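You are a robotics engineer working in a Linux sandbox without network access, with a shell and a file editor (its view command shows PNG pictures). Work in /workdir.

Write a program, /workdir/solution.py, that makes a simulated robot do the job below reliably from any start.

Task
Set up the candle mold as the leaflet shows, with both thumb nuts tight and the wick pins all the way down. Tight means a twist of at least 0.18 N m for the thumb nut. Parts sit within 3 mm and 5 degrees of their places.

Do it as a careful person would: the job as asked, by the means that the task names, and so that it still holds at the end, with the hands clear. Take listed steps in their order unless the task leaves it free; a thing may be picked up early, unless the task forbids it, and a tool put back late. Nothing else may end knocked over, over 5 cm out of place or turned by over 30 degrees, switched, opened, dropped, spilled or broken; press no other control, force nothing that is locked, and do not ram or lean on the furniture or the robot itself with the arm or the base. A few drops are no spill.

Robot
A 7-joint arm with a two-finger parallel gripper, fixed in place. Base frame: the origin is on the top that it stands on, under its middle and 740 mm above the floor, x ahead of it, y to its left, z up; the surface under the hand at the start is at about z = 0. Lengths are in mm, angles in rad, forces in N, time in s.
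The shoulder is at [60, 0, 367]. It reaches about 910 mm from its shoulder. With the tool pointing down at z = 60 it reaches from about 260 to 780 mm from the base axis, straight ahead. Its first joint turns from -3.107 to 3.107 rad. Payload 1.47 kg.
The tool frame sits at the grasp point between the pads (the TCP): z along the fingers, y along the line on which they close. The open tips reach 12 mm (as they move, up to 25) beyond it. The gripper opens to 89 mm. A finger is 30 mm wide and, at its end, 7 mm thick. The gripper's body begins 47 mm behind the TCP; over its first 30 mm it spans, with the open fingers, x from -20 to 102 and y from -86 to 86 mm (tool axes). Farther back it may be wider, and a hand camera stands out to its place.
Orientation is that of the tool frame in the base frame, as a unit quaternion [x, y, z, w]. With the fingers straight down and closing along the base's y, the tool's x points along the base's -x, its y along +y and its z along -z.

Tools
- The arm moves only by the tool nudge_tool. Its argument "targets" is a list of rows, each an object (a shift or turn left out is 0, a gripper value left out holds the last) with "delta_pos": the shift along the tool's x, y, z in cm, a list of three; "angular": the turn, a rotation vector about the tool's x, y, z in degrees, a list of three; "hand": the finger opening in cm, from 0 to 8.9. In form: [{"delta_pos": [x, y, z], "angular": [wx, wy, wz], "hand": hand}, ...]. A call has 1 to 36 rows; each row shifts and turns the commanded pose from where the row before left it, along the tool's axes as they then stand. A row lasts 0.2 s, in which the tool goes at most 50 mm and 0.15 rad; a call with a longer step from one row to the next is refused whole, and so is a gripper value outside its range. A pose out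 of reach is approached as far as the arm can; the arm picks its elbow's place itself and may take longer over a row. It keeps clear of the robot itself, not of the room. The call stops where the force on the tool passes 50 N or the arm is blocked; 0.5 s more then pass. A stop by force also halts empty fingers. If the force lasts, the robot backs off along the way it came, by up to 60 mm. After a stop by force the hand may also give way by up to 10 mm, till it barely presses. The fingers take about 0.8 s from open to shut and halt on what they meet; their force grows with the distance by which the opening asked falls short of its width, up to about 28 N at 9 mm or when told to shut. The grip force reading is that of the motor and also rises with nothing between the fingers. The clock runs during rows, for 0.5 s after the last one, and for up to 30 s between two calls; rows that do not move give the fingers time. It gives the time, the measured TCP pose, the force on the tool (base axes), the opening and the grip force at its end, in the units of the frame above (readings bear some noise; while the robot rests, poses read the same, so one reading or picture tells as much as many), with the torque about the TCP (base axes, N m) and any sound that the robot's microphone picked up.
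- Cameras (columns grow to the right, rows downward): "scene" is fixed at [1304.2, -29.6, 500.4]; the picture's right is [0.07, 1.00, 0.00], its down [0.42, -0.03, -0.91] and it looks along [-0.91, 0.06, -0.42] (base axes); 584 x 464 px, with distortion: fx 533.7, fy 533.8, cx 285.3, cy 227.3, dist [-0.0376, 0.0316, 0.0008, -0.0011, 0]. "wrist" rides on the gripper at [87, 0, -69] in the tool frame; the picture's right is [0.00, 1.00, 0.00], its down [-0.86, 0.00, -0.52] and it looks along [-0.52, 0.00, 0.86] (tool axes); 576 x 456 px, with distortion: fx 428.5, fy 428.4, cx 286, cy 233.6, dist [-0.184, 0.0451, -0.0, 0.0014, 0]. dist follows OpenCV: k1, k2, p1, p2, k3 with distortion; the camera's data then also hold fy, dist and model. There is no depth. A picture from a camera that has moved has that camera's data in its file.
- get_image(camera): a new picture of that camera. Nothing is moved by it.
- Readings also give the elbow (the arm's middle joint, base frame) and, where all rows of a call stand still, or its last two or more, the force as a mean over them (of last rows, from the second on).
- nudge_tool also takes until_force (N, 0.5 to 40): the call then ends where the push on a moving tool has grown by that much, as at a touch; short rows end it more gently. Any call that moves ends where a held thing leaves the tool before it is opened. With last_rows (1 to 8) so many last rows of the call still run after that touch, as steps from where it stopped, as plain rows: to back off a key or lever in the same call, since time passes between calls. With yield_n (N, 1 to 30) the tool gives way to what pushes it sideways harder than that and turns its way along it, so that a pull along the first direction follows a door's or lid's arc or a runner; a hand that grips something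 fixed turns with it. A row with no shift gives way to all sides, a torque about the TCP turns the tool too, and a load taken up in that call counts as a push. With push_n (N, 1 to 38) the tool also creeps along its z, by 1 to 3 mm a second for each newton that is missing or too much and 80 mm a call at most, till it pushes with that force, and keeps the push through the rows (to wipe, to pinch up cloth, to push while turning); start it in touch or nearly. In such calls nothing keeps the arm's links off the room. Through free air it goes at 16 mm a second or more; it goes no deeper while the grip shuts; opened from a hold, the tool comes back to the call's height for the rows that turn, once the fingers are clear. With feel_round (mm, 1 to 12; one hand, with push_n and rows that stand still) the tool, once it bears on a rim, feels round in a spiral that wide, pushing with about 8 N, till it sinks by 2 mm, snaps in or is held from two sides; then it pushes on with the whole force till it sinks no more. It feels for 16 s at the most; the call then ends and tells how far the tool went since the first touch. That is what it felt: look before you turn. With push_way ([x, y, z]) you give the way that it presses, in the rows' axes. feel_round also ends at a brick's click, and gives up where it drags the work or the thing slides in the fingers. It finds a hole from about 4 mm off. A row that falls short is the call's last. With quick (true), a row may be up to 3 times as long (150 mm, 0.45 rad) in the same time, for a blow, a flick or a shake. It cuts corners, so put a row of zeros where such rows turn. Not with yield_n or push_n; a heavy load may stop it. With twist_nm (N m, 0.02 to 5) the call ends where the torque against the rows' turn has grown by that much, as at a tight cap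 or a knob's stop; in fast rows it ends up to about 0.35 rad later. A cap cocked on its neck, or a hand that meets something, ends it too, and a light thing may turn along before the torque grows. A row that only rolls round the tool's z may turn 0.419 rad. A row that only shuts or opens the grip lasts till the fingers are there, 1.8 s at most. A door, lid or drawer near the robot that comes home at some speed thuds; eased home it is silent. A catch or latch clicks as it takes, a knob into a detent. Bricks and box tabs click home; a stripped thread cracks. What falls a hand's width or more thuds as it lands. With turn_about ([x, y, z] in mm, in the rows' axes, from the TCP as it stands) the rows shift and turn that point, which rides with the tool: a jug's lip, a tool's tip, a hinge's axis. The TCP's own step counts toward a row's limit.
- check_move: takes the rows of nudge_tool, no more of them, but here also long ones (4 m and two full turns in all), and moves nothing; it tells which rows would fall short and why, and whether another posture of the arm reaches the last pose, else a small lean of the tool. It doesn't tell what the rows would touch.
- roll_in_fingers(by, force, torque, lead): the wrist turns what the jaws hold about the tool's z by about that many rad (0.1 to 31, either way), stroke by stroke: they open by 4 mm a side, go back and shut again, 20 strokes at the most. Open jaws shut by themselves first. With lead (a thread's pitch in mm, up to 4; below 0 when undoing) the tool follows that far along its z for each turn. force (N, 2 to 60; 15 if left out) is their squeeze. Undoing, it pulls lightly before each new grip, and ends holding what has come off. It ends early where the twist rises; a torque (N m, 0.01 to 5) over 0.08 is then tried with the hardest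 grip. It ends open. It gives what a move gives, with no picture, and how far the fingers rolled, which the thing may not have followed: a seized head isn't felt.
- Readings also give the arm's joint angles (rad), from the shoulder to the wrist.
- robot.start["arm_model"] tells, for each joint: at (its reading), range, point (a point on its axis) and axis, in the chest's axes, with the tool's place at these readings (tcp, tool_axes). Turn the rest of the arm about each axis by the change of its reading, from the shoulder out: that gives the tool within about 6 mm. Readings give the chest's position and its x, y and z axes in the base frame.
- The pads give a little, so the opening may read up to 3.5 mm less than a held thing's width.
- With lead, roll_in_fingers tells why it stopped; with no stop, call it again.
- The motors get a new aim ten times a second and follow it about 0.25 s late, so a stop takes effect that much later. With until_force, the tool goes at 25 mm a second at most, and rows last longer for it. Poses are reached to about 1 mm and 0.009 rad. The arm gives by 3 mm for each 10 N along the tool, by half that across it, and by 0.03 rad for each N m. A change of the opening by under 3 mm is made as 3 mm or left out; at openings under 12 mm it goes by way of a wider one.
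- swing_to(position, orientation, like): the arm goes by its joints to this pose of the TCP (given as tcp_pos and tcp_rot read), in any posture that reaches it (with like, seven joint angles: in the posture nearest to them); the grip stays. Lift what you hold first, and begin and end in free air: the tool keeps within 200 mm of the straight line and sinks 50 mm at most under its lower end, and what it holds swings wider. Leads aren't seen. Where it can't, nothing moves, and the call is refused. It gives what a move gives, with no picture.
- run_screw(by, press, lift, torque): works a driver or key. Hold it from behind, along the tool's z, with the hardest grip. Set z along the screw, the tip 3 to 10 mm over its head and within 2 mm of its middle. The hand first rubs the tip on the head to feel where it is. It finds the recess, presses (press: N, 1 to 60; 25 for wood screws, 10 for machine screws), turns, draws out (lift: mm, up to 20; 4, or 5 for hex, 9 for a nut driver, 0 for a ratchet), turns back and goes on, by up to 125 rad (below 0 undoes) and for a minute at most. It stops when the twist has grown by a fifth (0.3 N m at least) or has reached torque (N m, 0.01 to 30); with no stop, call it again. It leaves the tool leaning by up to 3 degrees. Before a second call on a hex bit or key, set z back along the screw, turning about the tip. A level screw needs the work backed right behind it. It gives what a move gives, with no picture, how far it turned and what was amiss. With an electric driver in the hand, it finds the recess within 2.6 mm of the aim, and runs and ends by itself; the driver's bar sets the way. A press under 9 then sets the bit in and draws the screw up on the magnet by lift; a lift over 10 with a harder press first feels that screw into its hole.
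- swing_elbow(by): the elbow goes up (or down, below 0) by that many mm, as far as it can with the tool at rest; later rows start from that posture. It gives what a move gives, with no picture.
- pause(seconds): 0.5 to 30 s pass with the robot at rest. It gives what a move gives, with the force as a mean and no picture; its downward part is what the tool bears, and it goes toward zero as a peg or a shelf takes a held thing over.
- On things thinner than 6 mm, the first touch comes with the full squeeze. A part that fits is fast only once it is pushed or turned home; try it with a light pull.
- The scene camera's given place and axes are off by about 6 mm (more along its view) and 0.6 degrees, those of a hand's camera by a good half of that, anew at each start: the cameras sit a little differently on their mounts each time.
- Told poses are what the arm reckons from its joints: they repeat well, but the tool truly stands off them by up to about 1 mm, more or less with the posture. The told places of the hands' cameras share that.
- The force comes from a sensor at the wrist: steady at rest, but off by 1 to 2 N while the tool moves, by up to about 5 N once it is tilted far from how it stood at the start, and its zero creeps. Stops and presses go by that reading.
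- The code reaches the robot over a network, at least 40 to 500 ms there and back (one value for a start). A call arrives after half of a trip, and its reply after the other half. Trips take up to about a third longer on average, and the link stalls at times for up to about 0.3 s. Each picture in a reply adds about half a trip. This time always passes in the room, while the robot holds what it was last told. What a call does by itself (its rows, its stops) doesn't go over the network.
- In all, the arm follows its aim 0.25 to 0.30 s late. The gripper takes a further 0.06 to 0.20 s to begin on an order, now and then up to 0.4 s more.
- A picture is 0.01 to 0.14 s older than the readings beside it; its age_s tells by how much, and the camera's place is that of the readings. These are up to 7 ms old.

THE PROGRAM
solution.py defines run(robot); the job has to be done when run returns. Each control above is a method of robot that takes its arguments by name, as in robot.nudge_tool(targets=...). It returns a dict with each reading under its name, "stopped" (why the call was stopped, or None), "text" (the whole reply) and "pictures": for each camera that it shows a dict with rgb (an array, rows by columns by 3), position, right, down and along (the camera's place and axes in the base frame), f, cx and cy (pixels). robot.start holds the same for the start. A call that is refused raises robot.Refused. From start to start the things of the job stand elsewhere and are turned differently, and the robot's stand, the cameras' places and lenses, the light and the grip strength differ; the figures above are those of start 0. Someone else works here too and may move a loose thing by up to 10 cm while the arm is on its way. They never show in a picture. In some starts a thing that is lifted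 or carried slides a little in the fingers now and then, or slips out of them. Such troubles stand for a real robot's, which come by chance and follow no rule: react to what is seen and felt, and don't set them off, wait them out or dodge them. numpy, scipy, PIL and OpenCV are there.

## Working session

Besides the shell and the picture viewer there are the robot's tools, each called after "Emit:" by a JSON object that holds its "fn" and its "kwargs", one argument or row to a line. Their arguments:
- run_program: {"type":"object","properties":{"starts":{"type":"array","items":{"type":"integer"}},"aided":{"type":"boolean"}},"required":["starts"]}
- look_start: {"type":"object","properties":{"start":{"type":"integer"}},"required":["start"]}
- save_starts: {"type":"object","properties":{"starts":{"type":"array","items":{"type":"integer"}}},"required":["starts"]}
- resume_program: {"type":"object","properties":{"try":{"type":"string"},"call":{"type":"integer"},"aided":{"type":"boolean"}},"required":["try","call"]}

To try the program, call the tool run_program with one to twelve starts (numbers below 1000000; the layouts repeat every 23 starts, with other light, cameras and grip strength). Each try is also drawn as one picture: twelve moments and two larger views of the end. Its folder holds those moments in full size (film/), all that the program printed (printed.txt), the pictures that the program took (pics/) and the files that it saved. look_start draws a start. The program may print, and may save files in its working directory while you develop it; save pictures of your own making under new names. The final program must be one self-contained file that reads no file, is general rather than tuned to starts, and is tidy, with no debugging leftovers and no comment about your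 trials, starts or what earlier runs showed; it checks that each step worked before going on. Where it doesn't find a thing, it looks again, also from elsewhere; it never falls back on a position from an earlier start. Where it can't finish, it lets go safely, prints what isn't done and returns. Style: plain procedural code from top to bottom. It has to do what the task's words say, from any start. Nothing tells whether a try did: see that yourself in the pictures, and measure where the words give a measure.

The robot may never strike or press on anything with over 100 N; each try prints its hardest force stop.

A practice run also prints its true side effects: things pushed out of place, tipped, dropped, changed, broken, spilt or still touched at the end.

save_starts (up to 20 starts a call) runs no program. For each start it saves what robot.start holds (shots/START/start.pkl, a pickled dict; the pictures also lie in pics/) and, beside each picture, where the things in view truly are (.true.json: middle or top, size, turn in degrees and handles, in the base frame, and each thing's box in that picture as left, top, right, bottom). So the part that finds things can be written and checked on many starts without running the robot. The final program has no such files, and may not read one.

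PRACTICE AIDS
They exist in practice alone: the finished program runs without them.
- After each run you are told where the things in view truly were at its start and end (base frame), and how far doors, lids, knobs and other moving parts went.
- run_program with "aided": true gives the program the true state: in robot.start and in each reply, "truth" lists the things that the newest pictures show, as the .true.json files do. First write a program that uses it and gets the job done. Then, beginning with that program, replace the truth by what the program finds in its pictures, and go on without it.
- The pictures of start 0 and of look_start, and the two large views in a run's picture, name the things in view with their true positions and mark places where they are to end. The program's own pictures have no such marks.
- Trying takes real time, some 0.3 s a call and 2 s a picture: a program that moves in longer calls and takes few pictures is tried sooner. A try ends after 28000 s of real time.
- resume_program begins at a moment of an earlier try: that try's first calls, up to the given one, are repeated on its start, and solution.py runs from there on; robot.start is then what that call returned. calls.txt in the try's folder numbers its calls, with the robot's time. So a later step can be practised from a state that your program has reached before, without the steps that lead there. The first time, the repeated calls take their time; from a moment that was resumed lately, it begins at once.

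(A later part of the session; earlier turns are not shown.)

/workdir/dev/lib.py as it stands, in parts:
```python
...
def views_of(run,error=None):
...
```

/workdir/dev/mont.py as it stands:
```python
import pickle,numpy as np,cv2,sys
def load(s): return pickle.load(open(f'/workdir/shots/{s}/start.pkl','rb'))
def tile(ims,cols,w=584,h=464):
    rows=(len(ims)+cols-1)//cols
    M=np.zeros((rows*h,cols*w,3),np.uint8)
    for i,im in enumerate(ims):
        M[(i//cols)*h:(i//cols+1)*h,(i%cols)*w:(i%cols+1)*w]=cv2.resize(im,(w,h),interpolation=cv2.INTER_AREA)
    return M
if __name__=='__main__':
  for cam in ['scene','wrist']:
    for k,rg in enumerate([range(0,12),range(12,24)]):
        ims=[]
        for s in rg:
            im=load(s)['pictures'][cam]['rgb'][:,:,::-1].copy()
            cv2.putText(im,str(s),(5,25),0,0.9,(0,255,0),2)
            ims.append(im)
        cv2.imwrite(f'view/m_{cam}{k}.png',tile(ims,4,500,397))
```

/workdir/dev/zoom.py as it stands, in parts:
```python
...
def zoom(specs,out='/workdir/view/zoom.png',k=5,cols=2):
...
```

```bash
cd /workdir; cat src/e_steps.py src/y_run.py src/z_dev.py; cat build.sh; cat dev/lib.py
```

```text
# ---------------------------------------------------------------- taking and putting down

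def close_on(job, part, grip):
    """Goes down round the part as it was last seen, checks that it is still there, and grips it."""
    kind = part["kind"]
    grasp = part["pose"] @ grip
    move(job, [lifted_clear(kind, part["pose"]) @ grip], opening=OPENING[kind])
    if feel_way(job, grasp[2, 3] - job["aim"][2, 3], 5):
        if "blocked" in job["reply"]["stopped"]:
            job["barred"].append(grasp)
        raise RuntimeError(f"the hand met something on its way to the {part['name']}")
    move(job, [grasp], rest=1)
    view = photograph(job)
    pose, fitting, shown = fit_part(view, kind, part["pose"], STANDING, (8, 4, 2))
    trace("  at grasp", between(grasp @ np.linalg.inv(grip), pose)[:3, 3], "fit", fitting, shown)
    if fitting < 0.5 or apart(pose, part["pose"]) > 3:
        raise RuntimeError(f"the {part['name']} is no longer between the fingers")
    part["pose"] = turned_like(kind, pose, part["pose"])
    if apart(job["tool"], part["pose"] @ grip) > 1.0:
        move(job, [part["pose"] @ grip], rest=1)
    set_opening(job, 0)
    job["held"] = part
    shift = between(job["tool"] @ np.linalg.inv(grip), part["pose"])[:3, 3]
    job["in hand"] = np.linalg.inv(grip) @ frame(shift * (1, 0, 1))
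    trace("  gripped", job["opening"], shift, job["reply"]["ft_force"])
    if not -4 < job["opening"] - 2 * HALF[kind] < 1.5:
        raise RuntimeError(f"the fingers did not close on the {part['name']} as they should")


def carrying_height(job):
    """The height of the TCP at which the held part passes over everything on the bench."""
    return CLEAR_HEIGHT + HEIGHT[job["held"]["kind"]] + np.linalg.inv(job["in hand"])[2, 3]


def pick_up(job, part, goal):
    """Lifts the part in a grip that suits the goal and returns the goal, turned to suit the grip.

    A part that can't be gripped that way where it stands is first put down in a better place.
    """
    kind = part["kind"]
    tilts = {"nut": (0,), "bridge": (0, 0.15, -0.15)}.get(kind, TILTS)
    for _ in range(10):
        if part["pose"] is None:
            survey(job)
        if part["pose"] is None:
            raise RuntimeError(f"the {part['name']} was not found")
        plan = plan_grip(job, part, [goal], tilts) if goal is not None else None
        direct = plan is not None
        if not direct:
            plan = plan_grip(job, part, free_places(job, part) or [part["pose"]], TILTS,
                             (0, 40, -40, 80, -80, 120, -120) if kind == "bridge" else (0,))
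        if plan is None:
            raise RuntimeError(f"there is no room to grip the {part['name']}")
        planned, grip, target = plan
        part["pose"] = planned
        others = [(other, other["pose"]) for other in job["parts"] if other["pose"] is not None]
        try:
            travel(job, lifted_clear(kind, planned) @ grip, opening=89)
        except job["robot"].Refused:
            job["barred"].append(planned @ grip)
            continue
        if not reachable(job, planned @ grip):
            job["barred"].append(planned @ grip)
            continue
        if part["name"] not in update_parts(job, [photograph(job)], planned[:2, 3], 150):
            if part["name"] not in update_parts(job, [look_at(job, planned[:3, 3], 400)], planned[:2, 3], 200):
                part["pose"] = None
            continue
        trace("  seen", between(planned, part["pose"])[:3, 3], np.degrees(heading(between(planned, part["pose"]))))
        if any(apart(other["pose"], pose) > 6 for other, pose in others) or abs(heading(between(planned, part["pose"]))) > 0.1:
            continue
        close_on(job, part, grip)
        move(job, [raised(job["aim"], 45 if kind == "pin" else 20)], 8)
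        move(job, [no_lower(job["aim"], carrying_height(job))])
        if direct:
            return target
        put_down(job, target)
        if goal is None:
            return None
    raise RuntimeError(f"the {part['name']} could not be picked up")


def check_hold(job, view):
    """Makes sure that the part is still held, and notes it if it has slid in the fingers."""
    part = job["held"]
    if job["opening"] < 2 * HALF[part["kind"]] - 5:
        raise RuntimeError(f"the {part['name']} slipped out of the fingers")
    expected = job["tool"] @ job["in hand"]
    pose, fitting, shown = fit_part(view, part["kind"], expected, HELD, (12, 6, 3, 2))
    change = between(expected, pose)
    shift = np.linalg.norm(project(view, pose[:3, 3]) - project(view, expected[:3, 3]))
    trace("  in hand", change[:3, 3], turn_of(change) * 1000, "px", shift, "fit", fitting, shown)
    if fitting > 0.5 and shift > 4:
        job["in hand"] = job["in hand"] @ change


def tool_for(job, goal):
    return goal @ np.linalg.inv(job["in hand"])


def held_above(job, goal):
    return (job["tool"] @ job["in hand"])[2, 3] - goal[2, 3]


def release(job):
    """Opens the fingers and takes the hand up."""
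    part, job["held"] = job["held"], None
    part["pose"] = job["tool"] @ job["in hand"]
    set_opening(job, OPENING[part["kind"]])
    move(job, [raised(job["aim"], GRIP_DEPTH[part["kind"]])], 10)
    move(job, [no_lower(job["aim"], CLEAR_HEIGHT + 30)], rest=4)


def put_down(job, place):
    """Stands the held part on the bench."""
    part = job["held"]
    travel(job, raised(tool_for(job, place), 110), carrying_height(job))
    check_hold(job, photograph(job))
    move(job, [raised(tool_for(job, place), 110)])
    touched = feel_way(job, -100, 4) or feel_way(job, -16, 4, 1.0)
    trace("  put down", touched, held_above(job, place))
    if not touched or held_above(job, place) > 12:
        raise RuntimeError(f"the {part['name']} could not be put down")
    release(job)
    part["pose"] = place


def confirm(job, part, goal, view, limit=2.0):
    """Tells whether the view shows the part at its goal, and notes that."""
    pose, fitting, shown = fit_part(view, part["kind"], goal, STANDING, (6, 3, 2))
    trace("  confirm", part["name"], between(goal, pose)[:3, 3], np.degrees(heading(between(goal, pose))), "fit", fitting, shown)
    part["placed"] = bool(fitting > MIN_FIT[part["kind"]] - 0.1 and apart(pose, goal) < limit)
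    if part["placed"]:
        part["pose"] = turned_like(part["kind"], pose, goal)
    return part["placed"]


# ---------------------------------------------------------------- the steps of the leaflet

def fit_over(job, goal, entry, points, tolerance, force):
    """Lowers the held part onto its seat. It first meets the mold at entry above the goal;
    the points, in its own frame, are those that have to find their way."""
    part = job["held"]
    travel(job, raised(tool_for(job, goal), entry + 28), carrying_height(job))
    check_hold(job, photograph(job))
    for x, y in SEARCH:
        aim = goal @ level(2 * tolerance * x, 2 * tolerance * y, 0)
        move(job, [raised(tool_for(job, aim), entry + 5)], 8)
        settle(job, raised(tool_for(job, aim), entry + 5), carry(job["in hand"], points), tolerance)
        if part["kind"] == "pin":
            photograph(job)
        feel_way(job, -10, 5, 1.0)
        trace("  entry", x, y, held_above(job, goal) - entry, job["reply"]["ft_force"])
        if held_above(job, goal) < entry - 2.5:
            feel_way(job, -held_above(job, goal) - 4, force, 2.0)
            trace("  seat", held_above(job, goal), job["reply"]["ft_force"])
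            return
        move(job, [raised(job["aim"], 6)], 3)
    raise RuntimeError(f"the {part['name']} did not go onto its place")


def make_room(job, bridge):
    """Lays the bridge aside if the tubes, once they stand, would leave no room to grip it."""
    parts = [dict(part, pose=tube_place(job, part["kind"])) if part["kind"] in TUBES else part for part in job["parts"]]
    if bridge["pose"] is not None and not plan_grip(dict(job, parts=parts), bridge,
                                                    [job["mold"] @ level(0, 0, BRIDGE_TOP)], TILTS[:3]):
        pick_up(job, bridge, None)


def tube_place(job, kind):
    return job["mold"] @ level(TUBES[kind], 0, PLATE[2] + HEIGHT[kind])


def seat_tube(job, part):
    goal = pick_up(job, part, tube_place(job, part["kind"]))
    fit_over(job, goal, PLUG_TOP - PLATE[2], [(0, 0, -HEIGHT[part["kind"]])], 0.6, 8)
    release(job)
    if not confirm(job, part, goal, photograph(job)):
        raise RuntimeError(f"the {part['name']} does not sit on its plug")


def seat_bridge(job, part):
    goal = pick_up(job, part, job["mold"] @ level(0, 0, BRIDGE_TOP))
    fit_over(job, goal, STUD_TOP - BRIDGE_TOP + HEIGHT["bridge"], [(x, 0, -HEIGHT["bridge"]) for x in STUDS], 0.45, 12)
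    release(job)
    if not confirm(job, part, goal, photograph(job)):
        raise RuntimeError("the bridge does not lie on the tubes")


def start_nut(job, part, x):
    goal = job["mold"] @ level(x, 0, BRIDGE_TOP + HEIGHT["nut"])
    goal = pick_up(job, part, goal)
    goal = goal @ level(0, 0, 0, wrist_roll(tool_for(job, goal)) + 2.0)
    entry = STUD_TOP - BRIDGE_TOP
    travel(job, raised(tool_for(job, goal), entry + 28), carrying_height(job))
    check_hold(job, photograph(job))
    settle(job, raised(tool_for(job, goal), entry + 3), carry(job["in hand"], [(0, 0, -15)]), 0.3)
    feel_way(job, -8, 3, 1.0)
    trace("  nut touch", held_above(job, goal), job["reply"]["ft_force"])
    photograph(job)
    centre = job["in hand"][:3, 3].tolist()
    for k in range(2):
        note(job, job["robot"].nudge_tool(targets=[{"angular": [0, 0, 12]}] * 10, push_n=4, turn_about=centre))
        job["aim"] = job["tool"]
        trace("  nut turned", held_above(job, goal), job["reply"]["ft_force"], job["reply"]["ft_torque"], job["reply"]["stopped"])
    held = feel_way(job, 3, 8, 0.5)
    trace("  nut pulled", held, held_above(job, goal), job["reply"]["ft_force"])
    feel_way(job, -3, 8, 0.5)
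    for k in range(2):
        reply = note(job, job["robot"].roll_in_fingers(by=12.6, lead=1.0, torque=0.28, force=15))
        job["aim"] = job["tool"]
        trace("  rolled", reply["fingers rolled"], reply["stopped"], job["tool"][:3, 3], reply["ft_force"])
        move(job, [job["aim"]], rest=3)
        view = photograph(job)
        pose, fitting, shown = fit_part(view, "nut", raised(goal, 5), np.array([0.3, 0.3, 8, 1e-4, 1e-4, 1e-4]), (16, 8, 4, 2))
        trace("  nut at", between(goal, pose)[:3, 3], fitting, shown)
    job["held"] = None
    part["pose"], part["placed"] = goal, True
    move(job, [no_lower(job["aim"], CLEAR_HEIGHT + 30)], rest=4)


def tighten_nut(job, part):
    goal = part["pose"]
    grasp = hand_pose(goal[:3, 3] + (0, 0, 15), bearing(goal[:3, 3]))
    travel(job, raised(grasp, 40))
    feel_way(job, -40, 5)
    for k in range(3):
        reply = note(job, job["robot"].roll_in_fingers(by=25, lead=1.0, torque=0.28, force=15))
        job["aim"] = job["tool"]
        trace("  tightened", reply["text"].replace("\n", " | "))
        move(job, [job["aim"]], rest=3)
        view = photograph(job)
        pose, fitting, shown = fit_part(view, "nut", goal, np.array([0.3, 0.3, 8, 1e-4, 1e-4, 1e-4]), (16, 8, 4, 2))
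        trace("  nut at", between(goal, pose)[:3, 3], fitting, shown)
        if reply["stopped"]:
            break
    move(job, [no_lower(job["aim"], CLEAR_HEIGHT + 30)], rest=4)


def seat_pin(job, part, bridge, x):
    goal = pick_up(job, part, bridge["pose"] @ level(x, 0, PIN_HEAD))
    fit_over(job, goal, HEIGHT["pin"] - PIN_HEAD, [(0, 0, -HEIGHT["pin"])], 0.3, 15)
    release(job)
    if not confirm(job, part, goal, photograph(job)):
        raise RuntimeError(f"the {part['name']} is not all the way down")


def run(robot):
    names = [*TUBES, "bridge", "first nut", "second nut", "first pin", "second pin", "third pin"]
    parts = [{"name": name, "kind": name if name in SIDES else name.split()[1], "pose": None, "placed": False}
             for name in names]
    job = {"robot": robot, "camera error": np.eye(4), "parts": parts, "held": None, "leaflet": None,
           "block": [], "barred": []}
    tubes, bridge, nuts, pins = parts[:3], parts[3], parts[4:6], parts[6:]
    note(job, robot.start)
    job["aim"] = job["tool"]
    angle = bearing(job["tool"][:3, 3])
    travel(job, hand_pose(spot_at(angle, 420, 380), angle), 380)
    survey(job, find_mold(job))
    pickle.dump((job["mold"], job["camera error"]), open("cal.pkl", "wb"))
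    make_room(job, bridge)
    for tube in tubes:
        seat_tube(job, tube)
    seat_bridge(job, bridge)
    for nut, x in zip(nuts, STUDS):
        start_nut(job, nut, x)
    for nut in (nuts[1], nuts[0], nuts[1]):
        tighten_nut(job, nut)
    for pin, x in zip(pins, TUBES.values()):
        seat_pin(job, pin, bridge, x)


import pickle, time
np.set_printoptions(suppress=True, precision=2, linewidth=200)
_log = []


def trace(*things):
    with open("trace.txt", "a") as file:
        print(f"[{len(_log)}]", *[f"{t:.2f}" if isinstance(t, float) else t for t in things], file=file)


class _Spy:
    def __init__(self, robot):
        self._robot, self.start, self.Refused = robot, robot.start, robot.Refused

    def __getattr__(self, name):
        def call(**arguments):
            reply = getattr(self._robot, name)(**arguments)
            slim = dict(reply)
            slim["pictures"] = {k: {a: b for a, b in v.items() if a != "rgb"} for k, v in reply.get("pictures", {}).items()}
            _log.append((name, arguments, slim))
            return reply
        return call


_run = run


def run(robot):
    began = time.process_time()
    try:
        _run(_Spy(robot))
    finally:
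        pickle.dump(_log, open("log.pkl", "wb"))
        print("cpu", round(time.process_time() - began), "calls", len(_log), "pictures", sum(c[0] == "get_image" for c in _log))
#!/bin/bash
# dev build (default) or final build: ./build.sh final
cd /workdir
if [ "$1" = final ]; then cat src/[a-y]_*.py | grep -v '^ *trace(' > solution.py; else cat src/[a-z]_*.py > solution.py; fi
python3 -m py_compile solution.py && wc -l solution.py
import glob,json,pickle,sys,time,os
import numpy as np, cv2
np.set_printoptions(suppress=True,precision=2,linewidth=200)
exec(''.join(open(f).read() for f in sorted(glob.glob('/workdir/src/[a-y]_*.py'))))
trace=print
def loadpic(f):
    j=json.load(open(f[:-4]+'.json')); j['rgb']=cv2.imread(f)[:,:,::-1].copy(); return j
def start(s): return pickle.load(open(f'/workdir/shots/{s}/start.pkl','rb'))
NAMES={'round mold tube':'round tube','square mold tube':'square tube','hexagonal mold tube':'hexagonal tube','wick bridge':'bridge','wick pin':'pin','thumb nut':'nut'}
def truth(s): return [(NAMES[t['name']],np.array(t['centre']),t['yaw']) for t in json.load(open(f'/workdir/shots/{s%23}/pics/000_scene.true.json'))['things'] if t['name'] in NAMES]
def overlay(view,kind,pose,k=2,reach=2):
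    im=cv2.resize(np.clip(view['image'],0,255).astype(np.uint8)[...,::-1],None,fx=k,fy=k,interpolation=cv2.INTER_CUBIC)
    e=find_edges(view,kind,pose,reach); m=misfit(view,pose,e)
    for p,f,r in zip(project(view,carry(pose,e[0])),e[3],m):
        cv2.circle(im,(int((p[0]+.5)*k*4-2),int((p[1]+.5)*k*4-2)),4,(0,255,0) if f and abs(r)<.9 else (255,0,255),-1,cv2.LINE_AA,2)
    return im
def views_of(run,error=None):
    L=pickle.load(open(run+'/log.pkl','rb')); fs=sorted(glob.glob(run+'/pics/*_wrist.png'))[1:]
    if error is None: error=pickle.load(open(run+'/cal.pkl','rb'))[1]
    out=[]; last=None; k=0
    for i,(n,a,r) in enumerate(L):
        if 'tcp_pos' in r: last=r
        if n=='get_image' and a['camera']=='wrist':
            p=dict(r['pictures']['wrist']); p['rgb']=cv2.imread(fs[k])[:,:,::-1].copy(); v=make_view(p); v['file']=fs[k]; k+=1
            v['pose']=v['told']@error; v['tool']=frame(last['tcp_pos'],Rotation.from_quat(last['tcp_rot']).as_rotvec()); v['fingers']=hand_boxes(last['grip_width'])[:8]; v['call']=i; v['truth']=r.get('truth'); v['opening']=last['grip_width']
            out.append(v)
    return out
def crop(view,kind,pose,half=32,k=5,marks=True):
    c=project(view,pose[:3,3]); im=overlay(view,kind,pose,k) if marks else cv2.resize(np.clip(view['image'],0,255).astype(np.uint8)[...,::-1],None,fx=k,fy=k,interpolation=cv2.INTER_CUBIC)
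    return cv2.getRectSubPix(im,(2*half*k,2*half*k),(float(c[0]*k),float(c[1]*k)))
sys.path.insert(0,'/workdir/dev')
from mont import tile
```

```bash
cd /workdir; ls runs; cat runs/013_start23/trace.txt | cut -c1-170 | tail -50; ls runs/013_start23 runs/013_start23/film; cat dev/calls.py; nproc
```

```text
002_start1
004_start0
005_start0
006_start0
007_start0
008_start0
009_start0
010_start18
010_start20
010_start23
010_start7
011_start1
011_start10
011_start20
011_start25
011_start32
011_start35
012_start23
013_start10
013_start23
[29]   found hexagonal tube [232.38 158.67] 15.57
[29]   found first pin [803.82 133.8 ] -25.64
[29]   found second nut [764.71 -38.34] 7.70
[29]   found bridge [ 531.84 -125.29] 142.24
[29]   found second pin [749.62 132.61] -25.91
[29]   found third pin [697.26 133.36] 21.41
[29]   plan bridge tilt 0 offset 0 cost 2.14 rolls 0.40 0.23
[29]   plan round tube tilt 0 offset 0 cost 1.03 rolls 0.01 0.02
[29]   plan round tube tilt -0.15 offset 0 cost 0.45 rolls 0.01 0.02
[32]   check every row is in reach
[33]   seen [-0.37 -0.37  0.  ] -0.00
[37]   at grasp [-0.51 -0.04  0.02] fit 0.66 0.77
[38]   gripped 49.30 [-0.04 -0.17  1.23] [-0.1, -0.4, 0.8]
[43]   in hand [-4.04 -0.27 -6.13] [ -2.97 194.18  -1.39] px 14.99 fit 0.04 0.75
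[46]   entry 0 0 -4.68 [-0.2, -0.5, -0.2]
[47]   seat 6.72 [-0.4, 0.0, 0.7]
[51]   confirm round tube [-0.34 -0.79  0.  ] 0.08 fit 1.00 1.00
[51]   plan square tube tilt 0 offset 0 cost 0.12 rolls 0.59 0.23
[54]   check every row is in reach
[55]   seen [-0.35  0.09  0.  ] -0.01
[59]   at grasp [-0.43  0.03  0.01] fit 0.64 0.68
[60]   gripped 46.90 [-0.16 -0.09 -0.43] [-0.3, 0.2, 0.8]
[65]   in hand [ 0.63 -1.26  0.97] [-0.44 -9.82 -0.59] px 5.71 fit 0.86 0.59
[68]   entry 0 0 -5.02 [-0.1, 0.3, -0.6]
[69]   seat 0.78 [-0.2, 0.4, 0.3]
[73]   confirm square tube [-0.7  -0.34  0.  ] -0.16 fit 1.00 1.00
[73]   plan hexagonal tube tilt -0.15 offset 0 cost 1.65 rolls 0.47 0.20
[73]   plan hexagonal tube tilt -0.30 offset 0 cost 1.00 rolls 0.47 0.20
[76]   check every row is in reach
[77]   seen [-0.2  -0.19  0.  ] 0.07
[81]   at grasp [-1.27 -0.66  0.02] fit 0.61 1.00
[83]   gripped 48.60 [-0.93 -0.31 -0.99] [0.0, 0.4, 0.8]
[88]   in hand [ 1.77 -1.39  0.61] [ 1.72  3.07 -3.2 ] px 5.69 fit 0.94 0.91
[91]   entry 0 0 -5.36 [-0.5, 0.0, -0.6]
[92]   seat 0.64 [-0.1, -0.1, 1.5]
[96]   confirm hexagonal tube [-0.33 -0.31  0.  ] -0.09 fit 1.00 1.00
[96]   plan bridge tilt 0 offset 0 cost 2.14 rolls 0.40 0.23
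[99]   check every row is in reach
[100]   seen [-0.24 -0.56  0.  ] -0.02
[104]   at grasp [-0.35 -0.09  0.01] fit 0.72 0.46
[105]   gripped 25.90 [-0.5   0.01 -0.24] [0.0, 0.1, 1.0]
[110]   in hand [ 4.14 -0.8   5.19] [ -1.25 -96.82   8.7 ] px 4.89 fit 0.48 0.41
[114]   entry 0 0 -4.79 [0.3, 0.4, 0.0]
[115]   seat -0.29 [-2.0, 0.1, 8.7]
[119]   confirm bridge [ 0.27 -0.83  0.01] -0.12 fit 0.93 0.78
[119]   plan first nut tilt 0 offset 0 cost 3.13 rolls 0.72 0.07
[122]   check every row is in reach
[123]   seen [-0.26  0.07 -0.  ] 0.00
[127]   at grasp [-0.46 -0.13  0.  ] fit 0.76 1.00
[128]   gripped 24.80 [-0.32 -0.39 -0.28] [0.2, 0.3, 0.8]
runs/013_start23:
cal.pkl
calls.txt
film
film.png
log.pkl
pics
printed.txt
solution.py
trace.txt

runs/013_start23/film:
00_0s.png
01_19s.png
02_29s.png
03_46s.png
04_84s.png
05_95s.png
06_115s.png
07_128s.png
08_154s.png
09_183s.png
10_206s.png
11_241s.png
import pickle,sys,numpy as np
np.set_printoptions(suppress=True,precision=2,linewidth=220)
L=pickle.load(open(sys.argv[1]+'/log.pkl','rb'))
a,b=(int(sys.argv[2]),int(sys.argv[3])) if len(sys.argv)>2 else (0,len(L))
for i,(n,arg,r) in list(enumerate(L))[a:b]:
    arg=dict(arg); t=arg.pop('targets',None); arg.pop('position',0); arg.pop('orientation',0); arg.pop('like',0)
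    if 'tcp_pos' in r: print(i,n[:5],len(t) if t else '',arg or '','t',r['time_s'],r['tcp_pos'],'F',r['ft_force'],'w',r['grip_width'],*(['j',np.array(r['joint angles']),r['elbow']] if len(sys.argv)<5 else []),r['stopped'] or '')
    elif n=='check_move': print(i,n,r['text'][:150])
    else: print(i,n)
2
```

```bash
cd /workdir; python3 dev/calls.py runs/013_start23 118 135 s; cat runs/013_start23/printed.txt | tail -20; python3 - <<'E'
import pickle
L=pickle.load(open('runs/013_start23/log.pkl','rb'))
for i in (128,129): print(L[i][1]); print(L[i][2]['text'])
print([t for t in L[127][2]['truth']][:20])
E
```

```text
118 get_image
119 swing   t 223.1 [623.6, 44.3, 166.4] F [-0.6, 0.2, 0.2] w 36.4 
120 nudge 5  t 225.4 [623.3, 44.7, 163.4] F [-0.1, 0.0, 0.2] w 88.9 
121 check_move every row is in reach
122 get_image
123 nudge 2  t 227.9 [623.4, 44.7, 163.4] F [0.0, 0.2, 0.1] w 37.4 
124 nudge 34 {'until_force': 5} t 235.5 [623.2, 44.9, 27.3] F [-0.1, 0.2, 0.6] w 37.4 
125 nudge 1  t 236.4 [623.1, 44.9, 27.5] F [0.0, 0.1, 0.4] w 37.4 
126 get_image
127 nudge 1  t 238.2 [623.2, 45.0, 27.6] F [0.2, 0.3, 0.8] w 24.8 
128 nudge 3  t 239.6 [623.2, 44.6, 47.6] F [-0.4, 0.0, -0.2] w 24.8 
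129 nudge 4  t 241.3 [622.8, 45.0, 164.0] F [0.0, 0.3, 0.3] w 0.0 stopped in row 4: the held thing left the tool; the commanded pose is now the measured one
cpu 22 calls 130 pictures 27
Traceback (most recent call last):
  File "solution.py", line 1164, in run
    _run(_Spy(robot))
    ~~~~^^^^^^^^^^^^^
  File "solution.py", line 1127, in run
    start_nut(job, nut, x)
    ~~~~~~~~~^^^^^^^^^^^^^
  File "solution.py", line 1053, in start_nut
    goal = pick_up(job, part, goal)
  File "solution.py", line 935, in pick_up
    move(job, [no_lower(job["aim"], carrying_height(job))])
    ~~~~^^^^^^^^^^^^^^^^^^^^^^^^^^^^^^^^^^^^^^^^^^^^^^^^^^^
  File "solution.py", line 566, in move
    raise RuntimeError(f"a move was stopped: {reply['stopped']}")
RuntimeError: a move was stopped: stopped in row 4: the held thing left the tool; the commanded pose is now the measured one
{'targets': [{'delta_pos': [5.1145664053159085e-08, -8.95240752863498e-08, -0.6666666666666586], 'angular': [-3.311990027758069e-22, 1.1762348387636073e-22, -3.3197299346664935e-16]}, {'delta_pos': [5.1145664053159085e-08, -8.95240752863498e-08, -0.6666666666666586], 'angular': [-3.311990027758069e-22, 1.1762348387636073e-22, -3.3197299346664935e-16]}, {'delta_pos': [5.1145664053159085e-08, -8.95240752863498e-08, -0.6666666666666586], 'angular': [-3.311990027758069e-22, 1.1762348387636073e-22, -3.3197299346664935e-16]}]}
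time_s: 239.6
tcp_pos: [623.2, 44.6, 47.6]
tcp_rot: [0.949, -0.314, -0.001, 0.0]
ft_force: [-0.4, 0.0, -0.2]
ft_torque: [0.0, -0.09, 0.0]
grip_width: 24.8
gripper_force: 28.0
joint angles: [0.091, 0.764, -0.012, 1.813, 0.017, 0.567, 0.707]
elbow: [299.8, 21.1, 541.9]
joints allow a turn about the tool's z of: [2.967, -4.363]
chest position: [0.2, 0.0, 366.9]
chest axes: [[1.0, 0.0, 0.0], [0.0, 1.0, 0.0], [0.0, 0.0, 1.0]]
{'targets': [{'delta_pos': [2.2302983501425164e-07, -3.903857758140649e-07, -2.907119487619247], 'angular': [-2.483992520818552e-22, 8.821761290727056e-23, -2.4897974509998704e-16]}, {'delta_pos': [2.2302983501425164e-07, -3.903857758140649e-07, -2.907119487619247], 'angular': [-2.483992520818552e-22, 8.821761290727056e-23, -2.4897974509998704e-16]}, {'delta_pos': [2.2302983501425164e-07, -3.903857758140649e-07, -2.907119487619247], 'angular': [-2.483992520818552e-22, 8.821761290727056e-23, -2.4897974509998704e-16]}, {'delta_pos': [2.2302983501425164e-07, -3.903857758140649e-07, -2.907119487619247], 'angular': [-2.483992520818552e-22, 8.821761290727056e-23, -2.4897974509998704e-16]}]}
time_s: 241.3
tcp_pos: [622.8, 45.0, 164.0]
tcp_rot: [0.949, -0.314, -0.001, 0.0]
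ft_force: [0.0, 0.3, 0.3]
ft_torque: [-0.06, -0.02, 0.01]
grip_width: 0.0
gripper_force: 22.7
joint angles: [0.099, 0.517, -0.021, 1.831, 0.016, 0.796, 0.709]
elbow: [250.0, 17.8, 595.9]
joints allow a turn about the tool's z of: [2.967, -4.363]
chest position: [0.2, 0.0, 366.9]
chest axes: [[1.0, 0.0, 0.0], [0.0, 1.0, 0.0], [0.0, 0.0, 1.0]]
heard: thud
stopped in row 4: the held thing left the tool; the commanded pose is now the measured one
[{'name': 'round mold tube', 'centre': [378.0, 93.0, 49.0], 'size': [50.0, 50.0, 66.0], 'yaw': -132.0, 'tilt': 0, 'foot_top_z': [16.0, 82.0]}, {'name': 'square mold tube', 'centre': [450.0, 93.0, 49.0], 'size': [47.0, 47.0, 66.0], 'yaw': 90.0, 'tilt': 0, 'foot_top_z': [16.0, 82.0]}, {'name': 'hexagonal mold tube', 'centre': [522.0, 93.0, 49.0], 'size': [57.0, 49.0, 66.0], 'yaw': 120.0, 'tilt': 0, 'foot_top_z': [16.0, 82.0]}, {'name': 'wick bridge', 'centre': [451.0, 92.0, 89.0], 'size': [280.0, 26.0, 14.0], 'yaw': 180.0, 'tilt': 0, 'foot_top_z': [82.0, 96.0]}, {'name': 'wick pin', 'centre': [697.0, 134.0, 59.0], 'size': [16.0, 16.0, 105.0], 'yaw': 0.0, 'tilt': 2, 'foot_top_z': [6.0, 112.0]}, {'name': 'wick pin', 'centre': [749.0, 133.0, 59.0], 'size': [16.0, 16.0, 105.0], 'yaw': 0.0, 'tilt': 1, 'foot_top_z': [6.0, 111.0]}, {'name': 'wick pin', 'centre': [802.0, 134.0, 59.0], 'size': [16.0, 16.0, 105.0], 'yaw': 0.0, 'tilt': 1, 'foot_top_z': [6.0, 111.0]}, {'name': 'thumb nut', 'centre': [764.0, -38.0, 8.0], 'size': [27.0, 27.0, 15.0], 'yaw': 48.0, 'tilt': 0, 'foot_top_z': [0.0, 15.0]}, {'name': 'thumb nut', 'centre': [623.0, 45.0, 8.0], 'size': [27.0, 27.0, 15.0], 'yaw': -60.0, 'tilt': 1, 'foot_top_z': [0.0, 15.0]}, {'name': 'leaflet', 'centre': [414.0, 398.0, 133.0], 'size': [420.0, 193.0, 265.0], 'yaw': 7.0, 'tilt': 0, 'foot_top_z':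 [0.0, 265.0]}]
```

```bash
cd /workdir; cat > dev/t7.py <<'E'
from lib import *
V=views_of('runs/013_start23')
v=[v for v in V if v['call']==127][0]
im=cv2.resize(np.clip(v['image'],0,255).astype(np.uint8)[...,::-1],None,fx=2,fy=2,interpolation=cv2.INTER_CUBIC)
cv2.imwrite('view/zoom.png',im)
E
python3 dev/t7.py
```

```text
Traceback (most recent call last):
  File "/workdir/dev/t7.py", line 3, in <module>
    v=[v for v in V if v['call']==127][0]
      ~~~~~~~~~~~~~~~~~~~~~~~~~~~~~~~~^^^
IndexError: list index out of range
```

View /workdir/view/zoom.png

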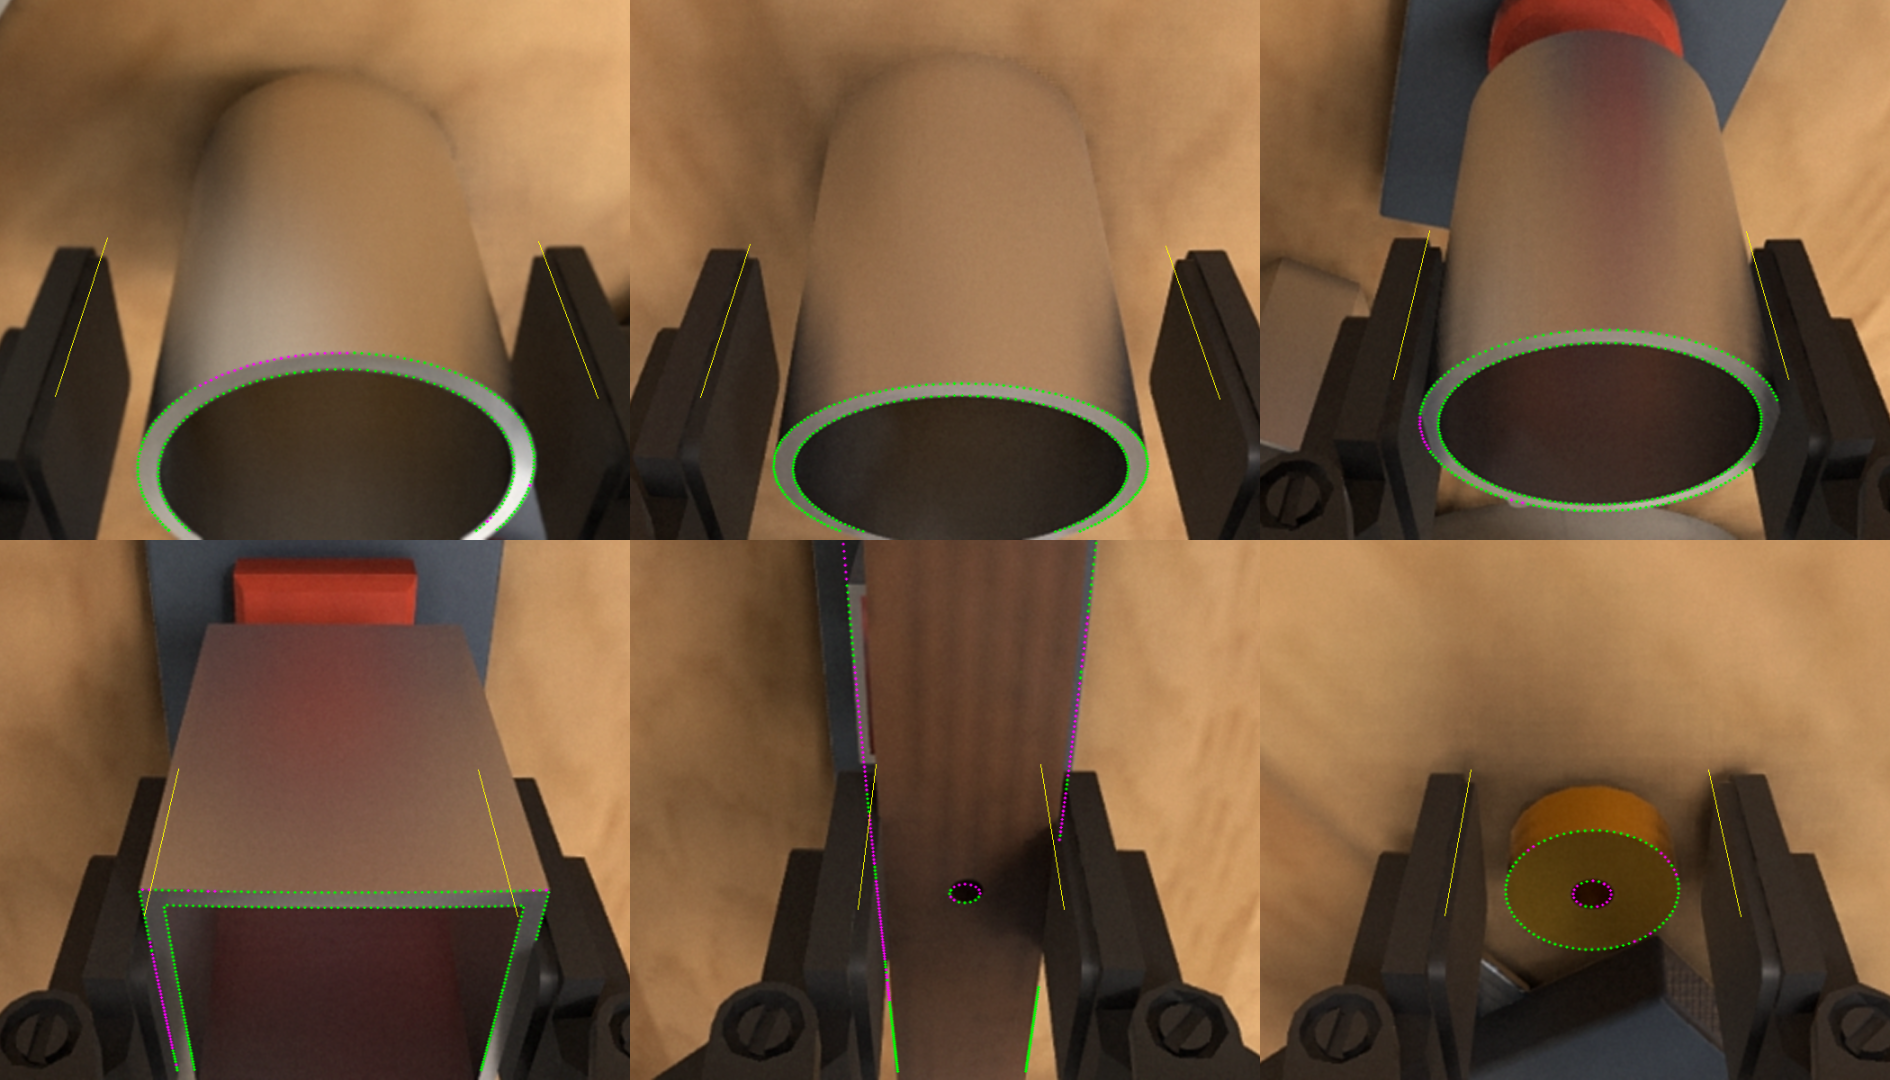

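```bash
cd /workdir; python3 - <<'E'
import pickle
L=pickle.load(open('runs/013_start23/log.pkl','rb'))
print({k:(v if k not in('text','truth') else '...') for k,v in L[128][2].items()})
print(L[129][2].keys())
print(L[121][2].keys())
E
head -5 runs/013_start23/calls.txt; tail -3 runs/013_start23/calls.txt; grep -c . runs/013_start23/calls.txt; ls runs/009_start0 runs/008_start0; cat runs/009_start0/printed.txt | cut -c1-400 | tail -30
```

```text
{'stopped': None, 'text': '...', 'time_s': 239.6, 'tcp_pos': [623.2, 44.6, 47.6], 'tcp_rot': [0.949, -0.314, -0.001, 0.0], 'ft_force': [-0.4, 0.0, -0.2], 'ft_torque': [0.0, -0.09, 0.0], 'grip_width': 24.8, 'gripper_force': 28.0, 'joint angles': [0.091, 0.764, -0.012, 1.813, 0.017, 0.567, 0.707], 'elbow': [299.8, 21.1, 541.9], "joints allow a turn about the tool's z of": [2.967, -4.363], 'chest position': [0.2, 0.0, 366.9], 'chest axes': [[1.0, 0.0, 0.0], [0.0, 1.0, 0.0], [0.0, 0.0, 1.0]], 'truth': '...', 'pictures': {}}
dict_keys(['stopped', 'text', 'time_s', 'tcp_pos', 'tcp_rot', 'ft_force', 'ft_torque', 'grip_width', 'gripper_force', 'joint angles', 'elbow', "joints allow a turn about the tool's z of", 'chest position', 'chest axes', 'heard', 'stopped in row 4', 'truth', 'pictures'])
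dict_keys(['stopped', 'text', 'every row is in reach', 'truth', 'pictures'])
1 1.1 s nudge_tool
2 4.8 s swing_to
3 6.2 s nudge_tool
4 10.4 s swing_to
5 12.5 s nudge_tool
128 238.2 s nudge_tool
129 239.6 s nudge_tool
130 241.3 s nudge_tool
130
runs/008_start0:
calls.txt
film
film.png
pics
printed.txt
solution.py

runs/009_start0:
calls.txt
film
film.png
log.pkl
pics
printed.txt
solution.py
   aim [-0.7  1. ]
   aim [-0.8  1.1]
   aim [-0.9  0.8]
   aim [-0.9  0.3]
   aim [-0.8  0.2]
   aim [-0.7  0.3]
   aim [-0.6  0.2]
   aim [-0.6  0.5]
   aim [-0.6  0.2]
   aim [-0.6 -0. ]
go t 425.7 p [324.2, 92.2, 137.6] q [1.0, 0.003, 0.001, -0.001] F [-2.4, -0.4, 6.1] T [0.01, 0.03, -0.03] w 26.4 g 28.4 j [0.251, -0.204, 0.098, 2.922, 0.051, 0.422, 0.295] stop stopped in row 3: the force on the tool changed by as much as was asked; the commanded pose now lies on the row's line, as far along as the tool got []
  pause t 426.9 p [324.0, 91.7, 137.1] q [1.0, 0.004, 0.002, -0.001] F [-3.7, -0.2, 7.2] T [0.07, -0.07, 0.01] w 26.4 g 28.2 j [0.25, -0.204, 0.098, 2.925, 0.051, 0.415, 0.293] stop None []
time_s: 438.7
tcp_pos: [323.5, 92.2, 140.0]
tcp_rot: [1.0, 0.001, 0.002, -0.002]
ft_force: [-0.2, -0.3, -0.2]
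mean force: [-0.3, -0.4, -0.37]
ft_torque: [0.04, -0.03, 0.0]
grip_width: 40.4
gripper_force: 0.1
joint angles: [0.251, -0.22, 0.099, 2.925, 0.056, 0.433, 0.295]
elbow: [45.9, 2.1, 663.9]
chest position: [-0.1, -0.0, 366.9]
chest axes: [[1.0, 0.0, 0.0], [0.0, 1.0, 0.0], [0.0, 0.0, 1.0]]
fingers rolled: 0.017
strokes: 2
stopped: the twist at the wrist rose to the torque asked for
hand 45 t 440.1 p [323.6, 92.2, 140.0] q [1.0, 0.001, 0.002, -0.002] F [-0.3, -0.3, -0.2] T [0.05, -0.05, 0.0] w 45.2 g 0.0 j [0.251, -0.22, 0.099, 2.925, 0.056, 0.433, 0.295] stop None []
go t 441.2 p [324.8, 91.9, 199.2] q [1.0, 0.001, 0.003, -0.002] F [0.0, -0.1, 0.3] T [0.02, -0.02, 0.0] w 45.2 g 0.2 j [0.255, -0.452, 0.089, 2.876, 0.061, 0.709, 0.286] stop None []
go t 442.2 p [324.9, 91.9, 199.1] q [1.0, 0.001, 0.002, -0.002] F [-0.2, -0.2, -0.1] T [0.03, -0.04, 0.0] w 45.2 g 0.0 j [0.255, -0.449, 0.089, 2.875, 0.061, 0.71, 0.286] stop None []
```

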